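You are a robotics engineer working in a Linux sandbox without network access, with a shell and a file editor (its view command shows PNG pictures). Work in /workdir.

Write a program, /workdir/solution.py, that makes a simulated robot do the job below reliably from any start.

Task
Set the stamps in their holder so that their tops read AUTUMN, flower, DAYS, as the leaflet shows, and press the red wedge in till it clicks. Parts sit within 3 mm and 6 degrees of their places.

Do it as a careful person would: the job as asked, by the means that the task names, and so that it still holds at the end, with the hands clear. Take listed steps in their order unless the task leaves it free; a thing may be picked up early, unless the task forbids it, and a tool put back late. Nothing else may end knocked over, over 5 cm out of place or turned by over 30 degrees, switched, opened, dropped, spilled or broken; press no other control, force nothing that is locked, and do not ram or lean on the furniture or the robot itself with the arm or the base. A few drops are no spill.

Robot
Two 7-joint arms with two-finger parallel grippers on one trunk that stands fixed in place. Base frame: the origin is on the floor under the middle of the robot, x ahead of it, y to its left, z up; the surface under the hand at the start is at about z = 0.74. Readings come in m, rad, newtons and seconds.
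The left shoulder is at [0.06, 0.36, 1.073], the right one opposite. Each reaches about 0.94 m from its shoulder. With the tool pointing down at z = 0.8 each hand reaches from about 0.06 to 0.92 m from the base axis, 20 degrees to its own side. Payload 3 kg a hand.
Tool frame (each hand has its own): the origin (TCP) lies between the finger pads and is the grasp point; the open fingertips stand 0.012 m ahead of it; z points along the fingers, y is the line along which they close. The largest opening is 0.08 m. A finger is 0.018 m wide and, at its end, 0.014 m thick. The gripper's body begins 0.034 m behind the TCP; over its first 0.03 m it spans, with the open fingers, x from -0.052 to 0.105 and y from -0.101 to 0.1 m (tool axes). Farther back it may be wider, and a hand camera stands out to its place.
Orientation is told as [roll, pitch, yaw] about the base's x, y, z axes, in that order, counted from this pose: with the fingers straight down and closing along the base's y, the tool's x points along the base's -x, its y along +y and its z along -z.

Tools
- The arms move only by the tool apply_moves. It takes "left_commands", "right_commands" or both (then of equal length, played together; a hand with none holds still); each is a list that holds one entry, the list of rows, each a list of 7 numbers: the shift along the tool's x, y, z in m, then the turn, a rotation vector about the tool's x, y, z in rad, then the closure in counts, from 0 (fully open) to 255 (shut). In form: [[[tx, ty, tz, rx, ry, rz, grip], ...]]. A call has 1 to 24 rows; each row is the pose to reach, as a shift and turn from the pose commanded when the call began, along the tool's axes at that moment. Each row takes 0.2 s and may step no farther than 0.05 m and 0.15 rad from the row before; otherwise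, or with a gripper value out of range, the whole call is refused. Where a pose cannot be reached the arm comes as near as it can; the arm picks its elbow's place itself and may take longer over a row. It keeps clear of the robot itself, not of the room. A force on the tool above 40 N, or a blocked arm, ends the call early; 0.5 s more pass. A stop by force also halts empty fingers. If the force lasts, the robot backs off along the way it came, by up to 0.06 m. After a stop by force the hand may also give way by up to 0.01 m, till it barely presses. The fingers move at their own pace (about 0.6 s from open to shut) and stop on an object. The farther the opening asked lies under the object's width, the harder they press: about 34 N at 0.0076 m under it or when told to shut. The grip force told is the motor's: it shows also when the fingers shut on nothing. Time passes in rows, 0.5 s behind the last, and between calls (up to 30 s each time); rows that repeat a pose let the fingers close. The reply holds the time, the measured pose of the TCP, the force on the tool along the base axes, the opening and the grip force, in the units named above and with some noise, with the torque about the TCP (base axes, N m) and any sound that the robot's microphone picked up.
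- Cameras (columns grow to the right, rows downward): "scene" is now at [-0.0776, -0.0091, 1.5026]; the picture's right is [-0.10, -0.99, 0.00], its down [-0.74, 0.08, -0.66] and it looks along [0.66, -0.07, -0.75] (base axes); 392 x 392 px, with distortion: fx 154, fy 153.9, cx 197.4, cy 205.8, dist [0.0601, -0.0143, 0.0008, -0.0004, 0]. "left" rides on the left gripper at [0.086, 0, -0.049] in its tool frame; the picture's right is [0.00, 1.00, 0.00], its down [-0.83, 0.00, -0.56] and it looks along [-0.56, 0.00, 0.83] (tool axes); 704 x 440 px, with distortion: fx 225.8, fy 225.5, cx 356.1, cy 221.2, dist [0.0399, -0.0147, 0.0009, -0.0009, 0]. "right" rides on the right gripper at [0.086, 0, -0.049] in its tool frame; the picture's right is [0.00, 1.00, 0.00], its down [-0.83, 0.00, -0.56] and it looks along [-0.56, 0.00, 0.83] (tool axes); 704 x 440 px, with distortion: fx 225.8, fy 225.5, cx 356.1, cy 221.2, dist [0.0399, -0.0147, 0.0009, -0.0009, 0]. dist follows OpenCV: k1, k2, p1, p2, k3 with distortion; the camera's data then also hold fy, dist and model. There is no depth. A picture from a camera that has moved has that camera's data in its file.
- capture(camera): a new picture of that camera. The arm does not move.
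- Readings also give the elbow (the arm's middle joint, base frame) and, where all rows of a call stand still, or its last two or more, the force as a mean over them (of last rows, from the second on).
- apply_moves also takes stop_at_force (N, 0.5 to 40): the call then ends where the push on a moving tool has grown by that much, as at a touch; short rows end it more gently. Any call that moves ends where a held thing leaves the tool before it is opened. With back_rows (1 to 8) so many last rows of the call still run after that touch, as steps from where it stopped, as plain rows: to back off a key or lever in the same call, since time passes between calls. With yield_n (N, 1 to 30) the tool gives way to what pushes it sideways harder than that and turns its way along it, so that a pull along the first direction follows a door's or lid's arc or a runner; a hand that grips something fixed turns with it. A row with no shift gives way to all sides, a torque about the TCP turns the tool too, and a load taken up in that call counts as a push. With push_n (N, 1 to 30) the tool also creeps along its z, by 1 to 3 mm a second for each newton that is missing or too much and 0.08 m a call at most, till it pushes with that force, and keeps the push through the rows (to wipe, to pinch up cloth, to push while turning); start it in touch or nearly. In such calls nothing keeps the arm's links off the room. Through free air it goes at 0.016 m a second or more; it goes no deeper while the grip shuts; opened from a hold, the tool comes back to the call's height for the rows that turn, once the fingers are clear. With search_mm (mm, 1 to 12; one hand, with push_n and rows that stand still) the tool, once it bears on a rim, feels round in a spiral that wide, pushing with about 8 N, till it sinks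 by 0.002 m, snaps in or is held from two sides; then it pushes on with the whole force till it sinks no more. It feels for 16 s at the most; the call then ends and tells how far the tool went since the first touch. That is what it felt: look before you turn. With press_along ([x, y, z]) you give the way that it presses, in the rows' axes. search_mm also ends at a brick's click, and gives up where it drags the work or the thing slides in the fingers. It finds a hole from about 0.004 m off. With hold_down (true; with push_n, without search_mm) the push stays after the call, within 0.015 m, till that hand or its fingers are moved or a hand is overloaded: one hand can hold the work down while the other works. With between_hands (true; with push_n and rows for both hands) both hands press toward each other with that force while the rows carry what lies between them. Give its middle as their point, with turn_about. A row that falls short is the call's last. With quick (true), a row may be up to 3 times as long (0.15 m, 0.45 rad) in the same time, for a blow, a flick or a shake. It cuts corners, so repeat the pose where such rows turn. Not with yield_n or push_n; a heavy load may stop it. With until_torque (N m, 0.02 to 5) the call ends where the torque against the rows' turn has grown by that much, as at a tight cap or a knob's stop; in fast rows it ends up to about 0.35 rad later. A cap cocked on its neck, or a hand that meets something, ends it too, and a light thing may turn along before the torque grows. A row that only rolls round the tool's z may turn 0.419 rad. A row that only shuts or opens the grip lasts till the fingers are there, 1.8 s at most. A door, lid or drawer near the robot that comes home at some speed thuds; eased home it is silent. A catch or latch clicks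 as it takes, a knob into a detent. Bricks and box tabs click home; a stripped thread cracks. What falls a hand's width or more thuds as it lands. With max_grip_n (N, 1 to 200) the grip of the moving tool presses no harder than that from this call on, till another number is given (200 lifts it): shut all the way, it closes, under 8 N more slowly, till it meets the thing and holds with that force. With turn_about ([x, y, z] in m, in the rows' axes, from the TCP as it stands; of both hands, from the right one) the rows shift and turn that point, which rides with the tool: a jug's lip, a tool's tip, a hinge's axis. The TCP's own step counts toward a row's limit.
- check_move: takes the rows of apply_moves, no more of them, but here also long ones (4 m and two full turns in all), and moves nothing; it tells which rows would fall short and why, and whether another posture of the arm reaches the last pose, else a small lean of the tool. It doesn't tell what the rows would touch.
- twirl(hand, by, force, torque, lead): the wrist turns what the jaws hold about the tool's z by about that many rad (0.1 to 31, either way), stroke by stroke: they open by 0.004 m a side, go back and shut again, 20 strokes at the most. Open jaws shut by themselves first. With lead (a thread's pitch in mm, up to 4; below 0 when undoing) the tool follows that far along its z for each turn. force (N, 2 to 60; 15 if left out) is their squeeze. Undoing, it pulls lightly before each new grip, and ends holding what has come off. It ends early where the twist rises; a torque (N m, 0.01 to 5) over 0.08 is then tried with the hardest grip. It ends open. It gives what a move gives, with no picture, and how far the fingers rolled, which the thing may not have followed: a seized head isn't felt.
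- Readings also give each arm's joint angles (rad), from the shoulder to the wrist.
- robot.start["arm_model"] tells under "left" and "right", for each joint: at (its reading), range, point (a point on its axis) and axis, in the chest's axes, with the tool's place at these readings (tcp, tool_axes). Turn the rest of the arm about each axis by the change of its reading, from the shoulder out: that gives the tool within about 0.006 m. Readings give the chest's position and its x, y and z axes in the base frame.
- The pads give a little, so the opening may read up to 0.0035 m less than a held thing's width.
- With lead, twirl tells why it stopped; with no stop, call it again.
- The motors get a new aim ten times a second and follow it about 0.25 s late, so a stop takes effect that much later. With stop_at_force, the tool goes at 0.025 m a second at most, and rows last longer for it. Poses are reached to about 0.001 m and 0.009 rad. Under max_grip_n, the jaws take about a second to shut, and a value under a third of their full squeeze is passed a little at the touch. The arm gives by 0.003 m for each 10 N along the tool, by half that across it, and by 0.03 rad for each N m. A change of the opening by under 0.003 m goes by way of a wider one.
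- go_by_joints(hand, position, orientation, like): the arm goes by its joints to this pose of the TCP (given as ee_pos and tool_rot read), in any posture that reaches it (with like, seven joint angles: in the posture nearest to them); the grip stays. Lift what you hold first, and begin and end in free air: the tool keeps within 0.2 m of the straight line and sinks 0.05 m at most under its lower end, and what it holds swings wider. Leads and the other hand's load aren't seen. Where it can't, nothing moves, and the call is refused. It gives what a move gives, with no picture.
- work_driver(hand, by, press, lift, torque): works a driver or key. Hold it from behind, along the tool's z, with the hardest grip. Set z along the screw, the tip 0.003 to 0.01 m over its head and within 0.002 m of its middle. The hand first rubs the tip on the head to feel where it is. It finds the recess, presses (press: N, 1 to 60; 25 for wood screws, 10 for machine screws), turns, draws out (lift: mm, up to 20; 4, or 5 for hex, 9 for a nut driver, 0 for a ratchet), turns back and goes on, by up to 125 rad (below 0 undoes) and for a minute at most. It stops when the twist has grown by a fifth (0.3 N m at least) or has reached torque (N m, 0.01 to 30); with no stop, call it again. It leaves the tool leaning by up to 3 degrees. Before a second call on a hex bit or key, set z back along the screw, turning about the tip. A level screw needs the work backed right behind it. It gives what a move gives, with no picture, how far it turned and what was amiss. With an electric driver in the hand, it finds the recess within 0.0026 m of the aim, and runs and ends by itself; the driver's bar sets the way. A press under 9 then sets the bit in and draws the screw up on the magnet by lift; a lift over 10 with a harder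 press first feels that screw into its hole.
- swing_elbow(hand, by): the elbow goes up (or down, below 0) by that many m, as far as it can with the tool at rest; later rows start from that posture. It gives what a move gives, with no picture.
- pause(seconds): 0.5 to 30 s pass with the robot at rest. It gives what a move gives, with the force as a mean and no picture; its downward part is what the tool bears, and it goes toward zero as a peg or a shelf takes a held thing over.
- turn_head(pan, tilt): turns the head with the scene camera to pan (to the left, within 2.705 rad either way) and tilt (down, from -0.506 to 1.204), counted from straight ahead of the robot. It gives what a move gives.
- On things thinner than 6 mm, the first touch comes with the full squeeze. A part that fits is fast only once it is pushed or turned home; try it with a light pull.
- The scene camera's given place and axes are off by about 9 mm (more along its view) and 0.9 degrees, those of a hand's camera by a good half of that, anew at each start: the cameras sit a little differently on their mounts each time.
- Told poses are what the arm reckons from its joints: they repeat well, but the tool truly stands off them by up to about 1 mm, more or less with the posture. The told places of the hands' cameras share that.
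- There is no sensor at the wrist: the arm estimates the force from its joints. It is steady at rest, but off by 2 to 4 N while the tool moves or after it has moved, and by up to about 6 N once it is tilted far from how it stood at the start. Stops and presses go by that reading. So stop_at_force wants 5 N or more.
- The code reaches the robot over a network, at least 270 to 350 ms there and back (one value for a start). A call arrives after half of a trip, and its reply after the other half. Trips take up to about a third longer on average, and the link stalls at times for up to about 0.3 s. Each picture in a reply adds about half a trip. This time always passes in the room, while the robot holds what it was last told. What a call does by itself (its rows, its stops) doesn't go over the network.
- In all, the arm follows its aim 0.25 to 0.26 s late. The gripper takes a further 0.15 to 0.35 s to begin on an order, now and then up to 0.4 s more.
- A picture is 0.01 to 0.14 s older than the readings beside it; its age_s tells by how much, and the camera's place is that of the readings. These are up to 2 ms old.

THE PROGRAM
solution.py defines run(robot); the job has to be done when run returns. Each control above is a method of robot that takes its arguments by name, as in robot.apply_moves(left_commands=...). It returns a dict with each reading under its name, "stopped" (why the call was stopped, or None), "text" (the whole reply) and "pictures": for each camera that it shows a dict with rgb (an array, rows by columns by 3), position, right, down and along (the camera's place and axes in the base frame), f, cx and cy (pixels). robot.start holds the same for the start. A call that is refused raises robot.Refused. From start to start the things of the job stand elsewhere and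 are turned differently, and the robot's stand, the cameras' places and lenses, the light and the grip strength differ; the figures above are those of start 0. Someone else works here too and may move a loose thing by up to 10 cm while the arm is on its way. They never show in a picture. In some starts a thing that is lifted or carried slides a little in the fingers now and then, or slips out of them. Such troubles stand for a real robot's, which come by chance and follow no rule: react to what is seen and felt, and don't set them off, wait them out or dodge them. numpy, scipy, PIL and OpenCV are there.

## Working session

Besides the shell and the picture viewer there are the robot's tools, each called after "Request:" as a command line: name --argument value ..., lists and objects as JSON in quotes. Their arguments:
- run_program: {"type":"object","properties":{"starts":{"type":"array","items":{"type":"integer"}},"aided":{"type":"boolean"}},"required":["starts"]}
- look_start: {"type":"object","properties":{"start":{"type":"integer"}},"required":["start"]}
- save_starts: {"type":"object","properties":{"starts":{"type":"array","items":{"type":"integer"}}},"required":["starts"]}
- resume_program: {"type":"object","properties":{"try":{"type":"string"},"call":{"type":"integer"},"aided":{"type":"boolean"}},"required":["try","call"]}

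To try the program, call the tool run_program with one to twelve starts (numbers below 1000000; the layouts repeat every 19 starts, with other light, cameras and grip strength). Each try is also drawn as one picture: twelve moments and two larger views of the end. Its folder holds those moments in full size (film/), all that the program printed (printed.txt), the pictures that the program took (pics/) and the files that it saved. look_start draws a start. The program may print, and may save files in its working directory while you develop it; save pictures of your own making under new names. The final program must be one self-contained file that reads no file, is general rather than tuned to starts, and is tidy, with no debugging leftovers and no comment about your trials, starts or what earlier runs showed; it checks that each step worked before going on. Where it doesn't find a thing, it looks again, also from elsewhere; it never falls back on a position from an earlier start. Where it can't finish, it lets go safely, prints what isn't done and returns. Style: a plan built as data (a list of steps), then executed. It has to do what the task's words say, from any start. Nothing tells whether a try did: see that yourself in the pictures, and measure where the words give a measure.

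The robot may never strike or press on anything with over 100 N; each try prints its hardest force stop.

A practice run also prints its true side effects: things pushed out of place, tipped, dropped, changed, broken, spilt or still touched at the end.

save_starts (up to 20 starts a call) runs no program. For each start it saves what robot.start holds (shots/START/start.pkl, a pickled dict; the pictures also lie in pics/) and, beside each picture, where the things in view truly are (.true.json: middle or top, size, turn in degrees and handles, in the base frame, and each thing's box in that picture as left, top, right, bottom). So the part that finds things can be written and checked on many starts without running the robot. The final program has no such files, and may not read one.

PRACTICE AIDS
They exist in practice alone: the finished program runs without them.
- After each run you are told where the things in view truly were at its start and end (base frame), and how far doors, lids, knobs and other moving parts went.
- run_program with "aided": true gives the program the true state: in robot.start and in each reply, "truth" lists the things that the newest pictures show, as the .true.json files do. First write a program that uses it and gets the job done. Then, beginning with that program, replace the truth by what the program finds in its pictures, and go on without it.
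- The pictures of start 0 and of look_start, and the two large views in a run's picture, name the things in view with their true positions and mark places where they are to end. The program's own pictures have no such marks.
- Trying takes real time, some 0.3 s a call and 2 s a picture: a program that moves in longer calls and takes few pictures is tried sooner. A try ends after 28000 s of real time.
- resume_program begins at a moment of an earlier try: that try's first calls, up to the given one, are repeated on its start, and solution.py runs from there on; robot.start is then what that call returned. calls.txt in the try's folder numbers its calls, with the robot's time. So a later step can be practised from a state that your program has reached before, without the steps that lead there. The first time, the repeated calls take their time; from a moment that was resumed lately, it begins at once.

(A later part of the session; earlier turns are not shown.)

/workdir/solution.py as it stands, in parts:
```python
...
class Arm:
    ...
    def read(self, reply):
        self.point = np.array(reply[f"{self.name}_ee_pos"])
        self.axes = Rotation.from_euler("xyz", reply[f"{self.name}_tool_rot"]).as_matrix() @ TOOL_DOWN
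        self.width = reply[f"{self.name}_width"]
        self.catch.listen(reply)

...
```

Request:
run_program --starts '[142,143,144,145,146,147,148]'

```text
start 142: the program ran to its end; ended at 654 s after 397 calls; force stops 0; side effects: none; picture: runs/040_start142/film.png
truly, at the start (base frame, m): letter a stamp middle [0.53, 0.211, 0.776], turned 121.0 degrees; letter a stamp middle [0.77, 0.017, 0.776], turned 110.0 degrees; letter d stamp middle [0.562, 0.25, 0.776], turned 117.0 degrees; letter m stamp middle [0.599, -0.055, 0.776], turned 60.0 degrees; letter n stamp middle [0.613, 0.252, 0.776], turned 84.0 degrees; letter s stamp middle [0.593, -0.264, 0.776], turned -25.0 degrees; letter t stamp middle [0.793, -0.282, 0.776], turned 115.0 degrees; letter u stamp middle [0.469, -0.149, 0.776], turned -131.0 degrees; letter u stamp middle [0.696, -0.239, 0.776], turned -18.0 degrees; letter y stamp middle [0.564, -0.195, 0.776], turned -88.0 degrees; flower stamp middle [0.57, 0.037, 0.776], turned 139.0 degrees; locking wedge middle [0.538, -0.337, 0.776], turned 62.0 degrees; letter e stamp middle [0.585, 0.19, 0.776], turned -98.0 degrees; letter o stamp middle [0.53, 0.08, 0.776], turned -104.0 degrees; letter r stamp middle [0.64, -0.22, 0.776], turned -81.0 degrees; cloth middle [0.624, 0.433, 0.746], its own corners [[0.486, 0.535, 0.743], [0.485, 0.328, 0.745], [0.775, 0.353, 0.741], [0.762, 0.491, 0.741]], 59% lying open
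truly, at the end (base frame, m): letter a stamp middle [0.705, -0.117, 0.78], turned -90.0 degrees; letter a stamp middle [0.705, 0.027, 0.78], turned -90.0 degrees; letter d stamp middle [0.705, -0.099, 0.78], turned -90.0 degrees; letter m stamp middle [0.705, -0.045, 0.78], turned -90.0 degrees; letter n stamp middle [0.705, -0.063, 0.78], turned 90.0 degrees; letter s stamp middle [0.705, -0.154, 0.78], turned -92.0 degrees; letter t stamp middle [0.706, -0.009, 0.78], turned -90.0 degrees; letter u stamp middle [0.705, -0.027, 0.78], turned -90.0 degrees; letter u stamp middle [0.706, 0.009, 0.78], turned -90.0 degrees; letter y stamp middle [0.704, -0.135, 0.78], turned -90.0 degrees; flower stamp middle [0.705, -0.081, 0.78], turned 90.0 degrees; locking wedge middle [0.705, -0.17, 0.783], turned 90.0 degrees; cloth middle [0.624, 0.433, 0.746], its own corners [[0.486, 0.535, 0.743], [0.485, 0.328, 0.745], [0.775, 0.353, 0.741], [0.762, 0.491, 0.741]], 59% lying open; letter e stamp middle [0.585, 0.19, 0.776], turned -98.0 degrees
Trying again: stopped in row 2 (left hand): the held thing left the tool; the commanded pose is now the measured one
The stamps are set and the wedge has clicked.

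start 143: the program ran to its end; ended at 599 s after 338 calls; force stops 0; side effects: none; picture: runs/040_start143/film.png
truly, at the start (base frame, m): letter a stamp middle [0.62, 0.104, 0.776], turned -33.0 degrees; letter a stamp middle [0.693, 0.195, 0.776], turned 68.0 degrees; letter d stamp middle [0.557, 0.029, 0.776], turned -52.0 degrees; letter m stamp middle [0.634, 0.233, 0.776], turned -122.0 degrees; letter n stamp middle [0.537, 0.085, 0.776], turned 128.0 degrees; letter s stamp middle [0.558, -0.183, 0.776], turned 50.0 degrees; letter t stamp middle [0.803, 0.149, 0.776], turned 17.0 degrees; letter u stamp middle [0.642, 0.317, 0.776], turned 84.0 degrees; letter u stamp middle [0.809, -0.148, 0.776], turned -13.0 degrees; letter y stamp middle [0.549, -0.088, 0.776], turned -169.0 degrees; flower stamp middle [0.487, -0.083, 0.749], turned -66.0 degrees; locking wedge middle [0.607, -0.152, 0.776], turned -143.0 degrees; letter e stamp middle [0.635, 0.39, 0.776], turned -98.0 degrees; letter o stamp middle [0.58, 0.28, 0.776], turned -104.0 degrees; letter r stamp middle [0.69, -0.02, 0.776], turned -81.0 degrees; stamp project board middle [0.68, 0.13, 0.755], turned -90.0 degrees
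truly, at the end (base frame, m): letter a stamp middle [0.754, 0.083, 0.78], turned -90.0 degrees; letter a stamp middle [0.754, 0.227, 0.78], turned -90.0 degrees; letter d stamp middle [0.755, 0.101, 0.78], turned -90.0 degrees; letter m stamp middle [0.755, 0.155, 0.78], turned -90.0 degrees; letter n stamp middle [0.755, 0.137, 0.78], turned 90.0 degrees; letter s stamp middle [0.754, 0.047, 0.78], turned -90.0 degrees; letter t stamp middle [0.755, 0.191, 0.78], turned -90.0 degrees; letter u stamp middle [0.755, 0.209, 0.78], turned -90.0 degrees; letter u stamp middle [0.755, 0.173, 0.78], turned -90.0 degrees; letter y stamp middle [0.754, 0.065, 0.78], turned -90.0 degrees; flower stamp middle [0.755, 0.119, 0.78], turned -90.0 degrees; locking wedge middle [0.754, 0.031, 0.783], turned -90.0 degrees; letter e stamp middle [0.635, 0.39, 0.776], turned -98.0 degrees; letter o stamp middle [0.58, 0.28, 0.776], turned -104.0 degrees; cloth middle [0.674, 0.633, 0.746], its own corners [[0.536, 0.736, 0.743], [0.535, 0.528, 0.745], [0.825, 0.553, 0.741], [0.811, 0.692, 0.741]], 59% lying open
The stamps are set and the wedge has clicked.

start 144: the program ran to its end; ended at 718 s after 432 calls; force stops 0; side effects: none; picture: runs/040_start144/film.png
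truly, at the start (base frame, m): letter a stamp middle [0.553, 0.328, 0.776], turned 113.0 degrees; letter a stamp middle [0.591, 0.298, 0.776], turned 171.0 degrees; letter d stamp middle [0.784, 0.239, 0.776], turned 157.0 degrees; letter m stamp middle [0.589, 0.16, 0.776], turned -103.0 degrees; letter n stamp middle [0.796, 0.131, 0.776], turned -168.0 degrees; letter s stamp middle [0.538, 0.093, 0.776], turned 57.0 degrees; letter t stamp middle [0.615, 0.122, 0.776], turned 66.0 degrees; letter u stamp middle [0.531, 0.049, 0.776], turned 3.0 degrees; letter u stamp middle [0.71, 0.147, 0.776], turned -40.0 degrees; letter y stamp middle [0.798, -0.074, 0.776], turned 172.0 degrees; flower stamp middle [0.783, -0.225, 0.776], turned 84.0 degrees; locking wedge middle [0.548, -0.077, 0.776], turned -163.0 degrees; letter r stamp middle [0.69, -0.07, 0.776], turned -81.0 degrees; letter o stamp middle [0.58, 0.23, 0.776], turned -104.0 degrees; letter e stamp middle [0.635, 0.34, 0.776], turned -98.0 degrees; stamp project board middle [0.68, 0.08, 0.755], turned -90.0 degrees
truly, at the end (base frame, m): letter a stamp middle [0.755, 0.033, 0.78], turned -89.0 degrees; letter a stamp middle [0.754, 0.177, 0.78], turned -89.0 degrees; letter d stamp middle [0.755, 0.051, 0.78], turned -89.0 degrees; letter m stamp middle [0.755, 0.105, 0.78], turned -89.0 degrees; letter n stamp middle [0.755, 0.087, 0.78], turned 91.0 degrees; letter s stamp middle [0.756, -0.003, 0.78], turned -89.0 degrees; letter t stamp middle [0.755, 0.141, 0.78], turned -89.0 degrees; letter u stamp middle [0.755, 0.123, 0.78], turned -89.0 degrees; letter u stamp middle [0.754, 0.159, 0.78], turned -89.0 degrees; letter y stamp middle [0.755, 0.015, 0.78], turned -89.0 degrees; flower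 stamp middle [0.755, 0.069, 0.78], turned 91.0 degrees; locking wedge middle [0.755, -0.02, 0.783], turned -89.0 degrees; letter e stamp middle [0.635, 0.34, 0.776], turned -98.0 degrees; letter o stamp middle [0.58, 0.23, 0.776], turned -104.0 degrees; cloth middle [0.674, 0.583, 0.746], its own corners [[0.536, 0.686, 0.743], [0.535, 0.478, 0.745], [0.825, 0.503, 0.741], [0.811, 0.642, 0.741]], 59% lying open
The stamps are set and the wedge has clicked.

start 145: the program ran to its end; ended at 582 s after 353 calls; force stops 0; side effects: none; picture: runs/040_start145/film.png
truly, at the start (base frame, m): letter a stamp middle [0.549, 0.291, 0.776], turned -43.0 degrees; letter a stamp middle [0.656, 0.41, 0.776], turned 33.0 degrees; letter d stamp middle [0.758, 0.05, 0.776], turned 79.0 degrees; letter m stamp middle [0.601, 0.048, 0.776], turned 21.0 degrees; letter n stamp middle [0.482, 0.188, 0.776], turned -68.0 degrees; letter s stamp middle [0.787, 0.092, 0.776], turned -123.0 degrees; letter t stamp middle [0.541, 0.088, 0.776], turned 17.0 degrees; letter u stamp middle [0.661, -0.19, 0.776], turned -138.0 degrees; letter u stamp middle [0.647, -0.011, 0.776], turned -90.0 degrees; letter y stamp middle [0.518, -0.169, 0.776], turned 5.0 degrees; flower stamp middle [0.65, 0.171, 0.776], turned 71.0 degrees; locking wedge middle [0.573, -0.036, 0.776], turned 119.0 degrees; letter r stamp middle [0.64, -0.07, 0.776], turned -81.0 degrees; letter e stamp middle [0.585, 0.34, 0.776], turned -98.0 degrees; letter o stamp middle [0.53, 0.23, 0.776], turned -104.0 degrees; stamp holder middle [0.705, 0.08, 0.768], turned -90.0 degrees
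truly, at the end (base frame, m): letter a stamp middle [0.706, 0.177, 0.78], turned -90.0 degrees; letter a stamp middle [0.705, 0.033, 0.78], turned -90.0 degrees; letter d stamp middle [0.705, 0.051, 0.78], turned -90.0 degrees; letter m stamp middle [0.705, 0.105, 0.78], turned -90.0 degrees; letter n stamp middle [0.705, 0.087, 0.78], turned -90.0 degrees; letter s stamp middle [0.706, -0.003, 0.78], turned -90.0 degrees; letter t stamp middle [0.706, 0.141, 0.78], turned -90.0 degrees; letter u stamp middle [0.706, 0.123, 0.78], turned -90.0 degrees; letter u stamp middle [0.706, 0.159, 0.78], turned -90.0 degrees; letter y stamp middle [0.705, 0.015, 0.78], turned -90.0 degrees; flower stamp middle [0.705, 0.069, 0.78], turned 90.0 degrees; locking wedge middle [0.706, -0.019, 0.783], turned 89.0 degrees; letter e stamp middle [0.585, 0.34, 0.776], turned -98.0 degrees; cloth middle [0.624, 0.583, 0.746], its own corners [[0.486, 0.685, 0.743], [0.485, 0.478, 0.745], [0.775, 0.503, 0.741], [0.761, 0.642, 0.741]], 59% lying open; letter o stamp middle [0.53, 0.23, 0.776], turned -104.0 degrees
The stamps are set and the wedge has clicked.

start 146: the program ran to its end; ended at 731 s after 425 calls; force stops 0; side effects: none; picture: runs/040_start146/film.png
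truly, at the start (base frame, m): letter a stamp middle [0.57, 0.192, 0.776], turned -11.0 degrees; letter a stamp middle [0.524, 0.271, 0.776], turned -26.0 degrees; letter d stamp middle [0.699, 0.317, 0.776], turned -148.0 degrees; letter m stamp middle [0.759, 0.054, 0.776], turned -59.0 degrees; letter n stamp middle [0.705, 0.389, 0.776], turned 78.0 degrees; letter s stamp middle [0.508, 0.04, 0.776], turned -141.0 degrees; letter t stamp middle [0.647, -0.138, 0.776], turned 99.0 degrees; letter u stamp middle [0.51, -0.172, 0.776], turned -96.0 degrees; letter u stamp middle [0.628, 0.143, 0.776], turned -4.0 degrees; letter y stamp middle [0.54, -0.221, 0.776], turned -93.0 degrees; flower stamp middle [0.643, -0.023, 0.776], turned -99.0 degrees; locking wedge middle [0.622, 0.035, 0.776], turned 29.0 degrees; letter o stamp middle [0.53, 0.23, 0.776], turned -104.0 degrees; letter e stamp middle [0.585, 0.34, 0.776], turned -98.0 degrees; stamp project board middle [0.63, 0.08, 0.755], turned -90.0 degrees; letter r stamp middle [0.64, -0.07, 0.776], turned -81.0 degrees
truly, at the end (base frame, m): letter a stamp middle [0.706, 0.176, 0.78], turned -90.0 degrees; letter a stamp middle [0.706, 0.032, 0.78], turned -90.0 degrees; letter d stamp middle [0.705, 0.05, 0.78], turned -90.0 degrees; letter m stamp middle [0.706, 0.104, 0.78], turned -90.0 degrees; letter n stamp middle [0.705, 0.086, 0.78], turned 90.0 degrees; letter s stamp middle [0.706, -0.004, 0.78], turned -90.0 degrees; letter t stamp middle [0.706, 0.14, 0.78], turned -90.0 degrees; letter u stamp middle [0.705, 0.122, 0.78], turned -90.0 degrees; letter u stamp middle [0.706, 0.158, 0.78], turned -90.0 degrees; letter y stamp middle [0.706, 0.014, 0.78], turned -90.0 degrees; flower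 stamp middle [0.705, 0.068, 0.78], turned -90.0 degrees; locking wedge middle [0.706, -0.02, 0.783], turned 90.0 degrees; cloth middle [0.624, 0.583, 0.746], its own corners [[0.486, 0.685, 0.743], [0.485, 0.478, 0.745], [0.775, 0.503, 0.741], [0.762, 0.641, 0.741]], 59% lying open; letter o stamp middle [0.53, 0.23, 0.776], turned -104.0 degrees
The stamps are set and the wedge has clicked.

start 147: the program ran to its end; ended at 749 s after 434 calls; force stops 0; side effects: none; picture: runs/040_start147/film.png
truly, at the start (base frame, m): letter a stamp middle [0.596, 0.468, 0.776], turned -109.0 degrees; letter a stamp middle [0.48, 0.297, 0.776], turned -128.0 degrees; letter d stamp middle [0.633, 0.212, 0.776], turned -14.0 degrees; letter m stamp middle [0.631, 0.161, 0.776], turned 67.0 degrees; letter n stamp middle [0.479, 0.009, 0.776], turned -76.0 degrees; letter s stamp middle [0.663, -0.21, 0.776], turned -13.0 degrees; letter t stamp middle [0.607, 0.026, 0.776], turned 155.0 degrees; letter u stamp middle [0.773, 0.029, 0.776], turned 57.0 degrees; letter u stamp middle [0.486, -0.144, 0.776], turned 122.0 degrees; letter y stamp middle [0.415, 0.07, 0.751], turned -114.0 degrees; flower stamp middle [0.438, 0.172, 0.749], turned 132.0 degrees; locking wedge middle [0.555, 0.119, 0.776], turned 169.0 degrees; letter o stamp middle [0.53, 0.28, 0.776], turned -104.0 degrees; letter r stamp middle [0.64, -0.02, 0.776], turned -81.0 degrees; letter e stamp middle [0.585, 0.39, 0.776], turned -98.0 degrees; stamp holder middle [0.705, 0.13, 0.768], turned -90.0 degrees
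truly, at the end (base frame, m): letter a stamp middle [0.705, 0.082, 0.78], turned -90.0 degrees; letter a stamp middle [0.705, 0.226, 0.78], turned -90.0 degrees; letter d stamp middle [0.705, 0.1, 0.78], turned -90.0 degrees; letter m stamp middle [0.705, 0.154, 0.78], turned -90.0 degrees; letter n stamp middle [0.705, 0.136, 0.78], turned -90.0 degrees; letter s stamp middle [0.705, 0.046, 0.78], turned -90.0 degrees; letter t stamp middle [0.705, 0.19, 0.78], turned -90.0 degrees; letter u stamp middle [0.705, 0.208, 0.78], turned -90.0 degrees; letter u stamp middle [0.705, 0.172, 0.78], turned -90.0 degrees; letter y stamp middle [0.705, 0.064, 0.78], turned -90.0 degrees; flower stamp middle [0.705, 0.118, 0.78], turned 90.0 degrees; locking wedge middle [0.705, 0.03, 0.783], turned -90.0 degrees; letter o stamp middle [0.53, 0.28, 0.776], turned -104.0 degrees
The stamps are set and the wedge has clicked.

start 148: the program ran to its end; ended at 523 s after 302 calls; force stops 0; side effects: none; picture: runs/040_start148/film.png
truly, at the start (base frame, m): letter a stamp middle [0.587, 0.128, 0.776], turned -13.0 degrees; letter a stamp middle [0.521, 0.068, 0.776], turned 34.0 degrees; letter d stamp middle [0.61, -0.053, 0.776], turned -101.0 degrees; letter m stamp middle [0.711, 0.138, 0.776], turned -121.0 degrees; letter n stamp middle [0.557, -0.128, 0.776], turned 60.0 degrees; letter s stamp middle [0.528, -0.076, 0.776], turned -11.0 degrees; letter t stamp middle [0.443, -0.029, 0.758], turned -27.0 degrees; letter u stamp middle [0.667, 0.149, 0.776], turned -20.0 degrees; letter u stamp middle [0.522, -0.252, 0.776], turned 93.0 degrees; letter y stamp middle [0.509, 0.026, 0.776], turned -132.0 degrees; flower stamp middle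 [0.544, -0.349, 0.776], turned 64.0 degrees; locking wedge middle [0.622, 0.068, 0.776], turned -27.0 degrees; letter e stamp middle [0.585, 0.24, 0.776], turned -98.0 degrees; letter o stamp middle [0.53, 0.13, 0.776], turned -104.0 degrees; letter r stamp middle [0.64, -0.17, 0.776], turned -81.0 degrees; stamp holder middle [0.705, -0.02, 0.768], turned -90.0 degrees
truly, at the end (base frame, m): letter a stamp middle [0.706, 0.076, 0.78], turned -90.0 degrees; letter a stamp middle [0.706, -0.068, 0.78], turned -90.0 degrees; letter d stamp middle [0.705, -0.05, 0.78], turned -90.0 degrees; letter m stamp middle [0.706, 0.004, 0.78], turned -90.0 degrees; letter n stamp middle [0.705, -0.014, 0.78], turned 90.0 degrees; letter s stamp middle [0.706, -0.104, 0.78], turned -90.0 degrees; letter t stamp middle [0.706, 0.04, 0.78], turned -90.0 degrees; letter u stamp middle [0.706, 0.058, 0.78], turned -90.0 degrees; letter u stamp middle [0.706, 0.022, 0.78], turned -90.0 degrees; letter y stamp middle [0.706, -0.086, 0.78], turned -90.0 degrees; flower stamp middle [0.705, -0.032, 0.78], turned 90.0 degrees; locking wedge middle [0.705, -0.12, 0.783], turned 90.0 degrees; cloth middle [0.624, 0.483, 0.746], its own corners [[0.486, 0.585, 0.743], [0.485, 0.378, 0.745], [0.775, 0.403, 0.741], [0.762, 0.541, 0.741]], 59% lying open; letter e stamp middle [0.585, 0.24, 0.776], turned -98.0 degrees
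The stamps are set and the wedge has clicked.
```

```bash
cd /workdir && for d in runs/038_* runs/039_* runs/040_*; do cmp -s solution.py $d/solution.py || echo "DIFFERS $d"; done; ls -d runs/038_* runs/039_* runs/040_* | wc -l; cp solution.py dev/final_v4.py; python3 -c "import ast;ast.parse(open('solution.py').read());print('parses')"; grep -c "wedge has clicked" runs/0{38,39,40}_*/printed.txt | grep -c ':1$'; grep -H -E "Trying again|Stopped" runs/0{38,39,40}_*/printed.txt | cut -c1-140
```

```text
19
parses
19
runs/038_start132/printed.txt:Trying again: stopped in row 18 (right hand): the held thing left the tool; the commanded pose is now the meas
runs/038_start132/printed.txt:Trying again: stopped in row 15 (left hand): the held thing left the tool; the commanded pose is now the measu
runs/038_start132/printed.txt:Trying again: stopped in row 11 (right hand): the held thing left the tool; the commanded pose is now the meas
runs/038_start135/printed.txt:Trying again: the A doesn't go into the slot
runs/040_start142/printed.txt:Trying again: stopped in row 2 (left hand): the held thing left the tool; the commanded pose is now the measur
```

View /workdir/runs/040_start142/film.png

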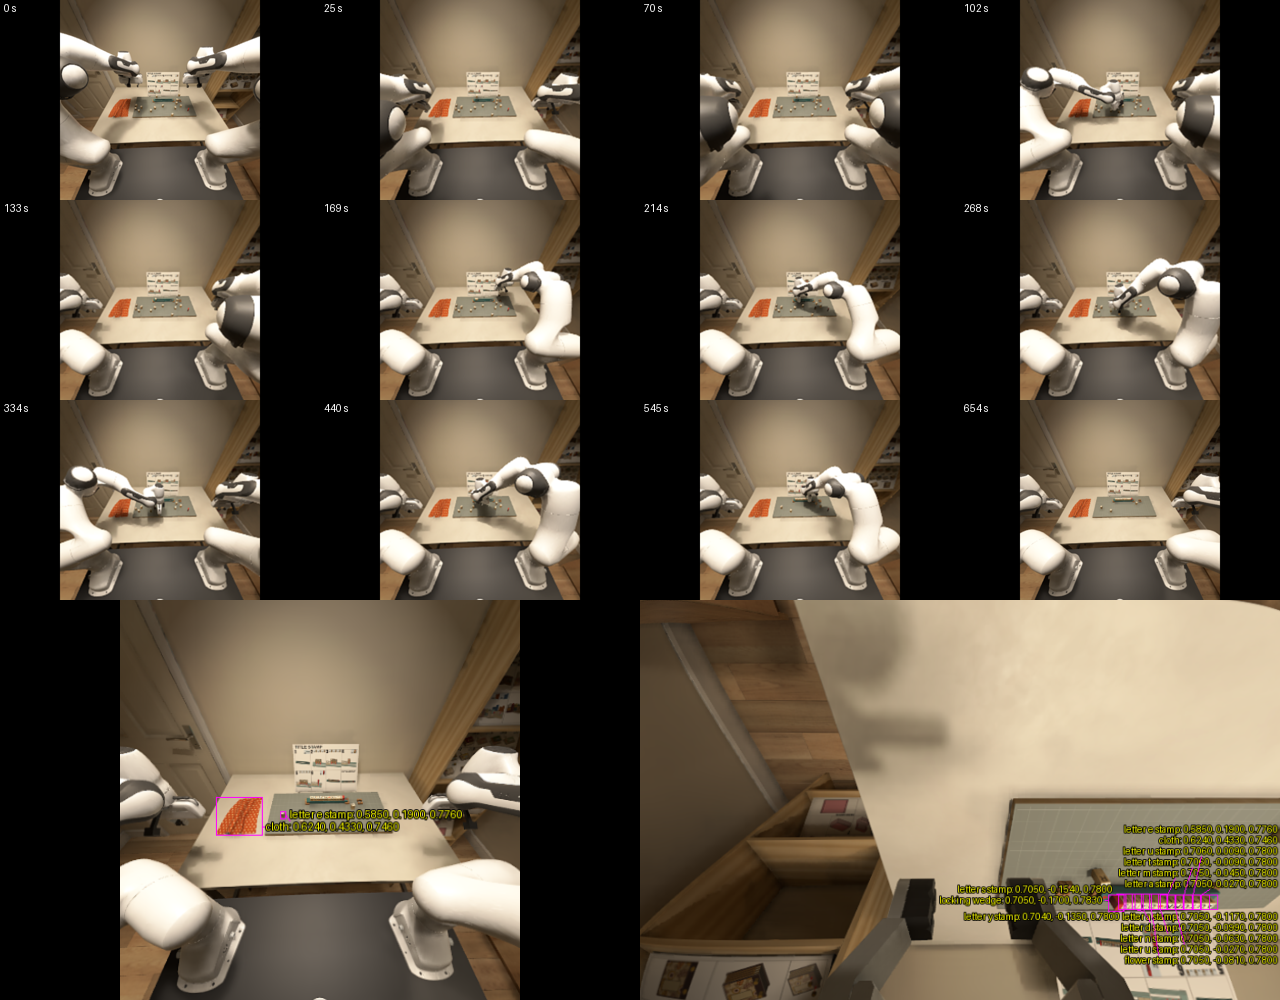

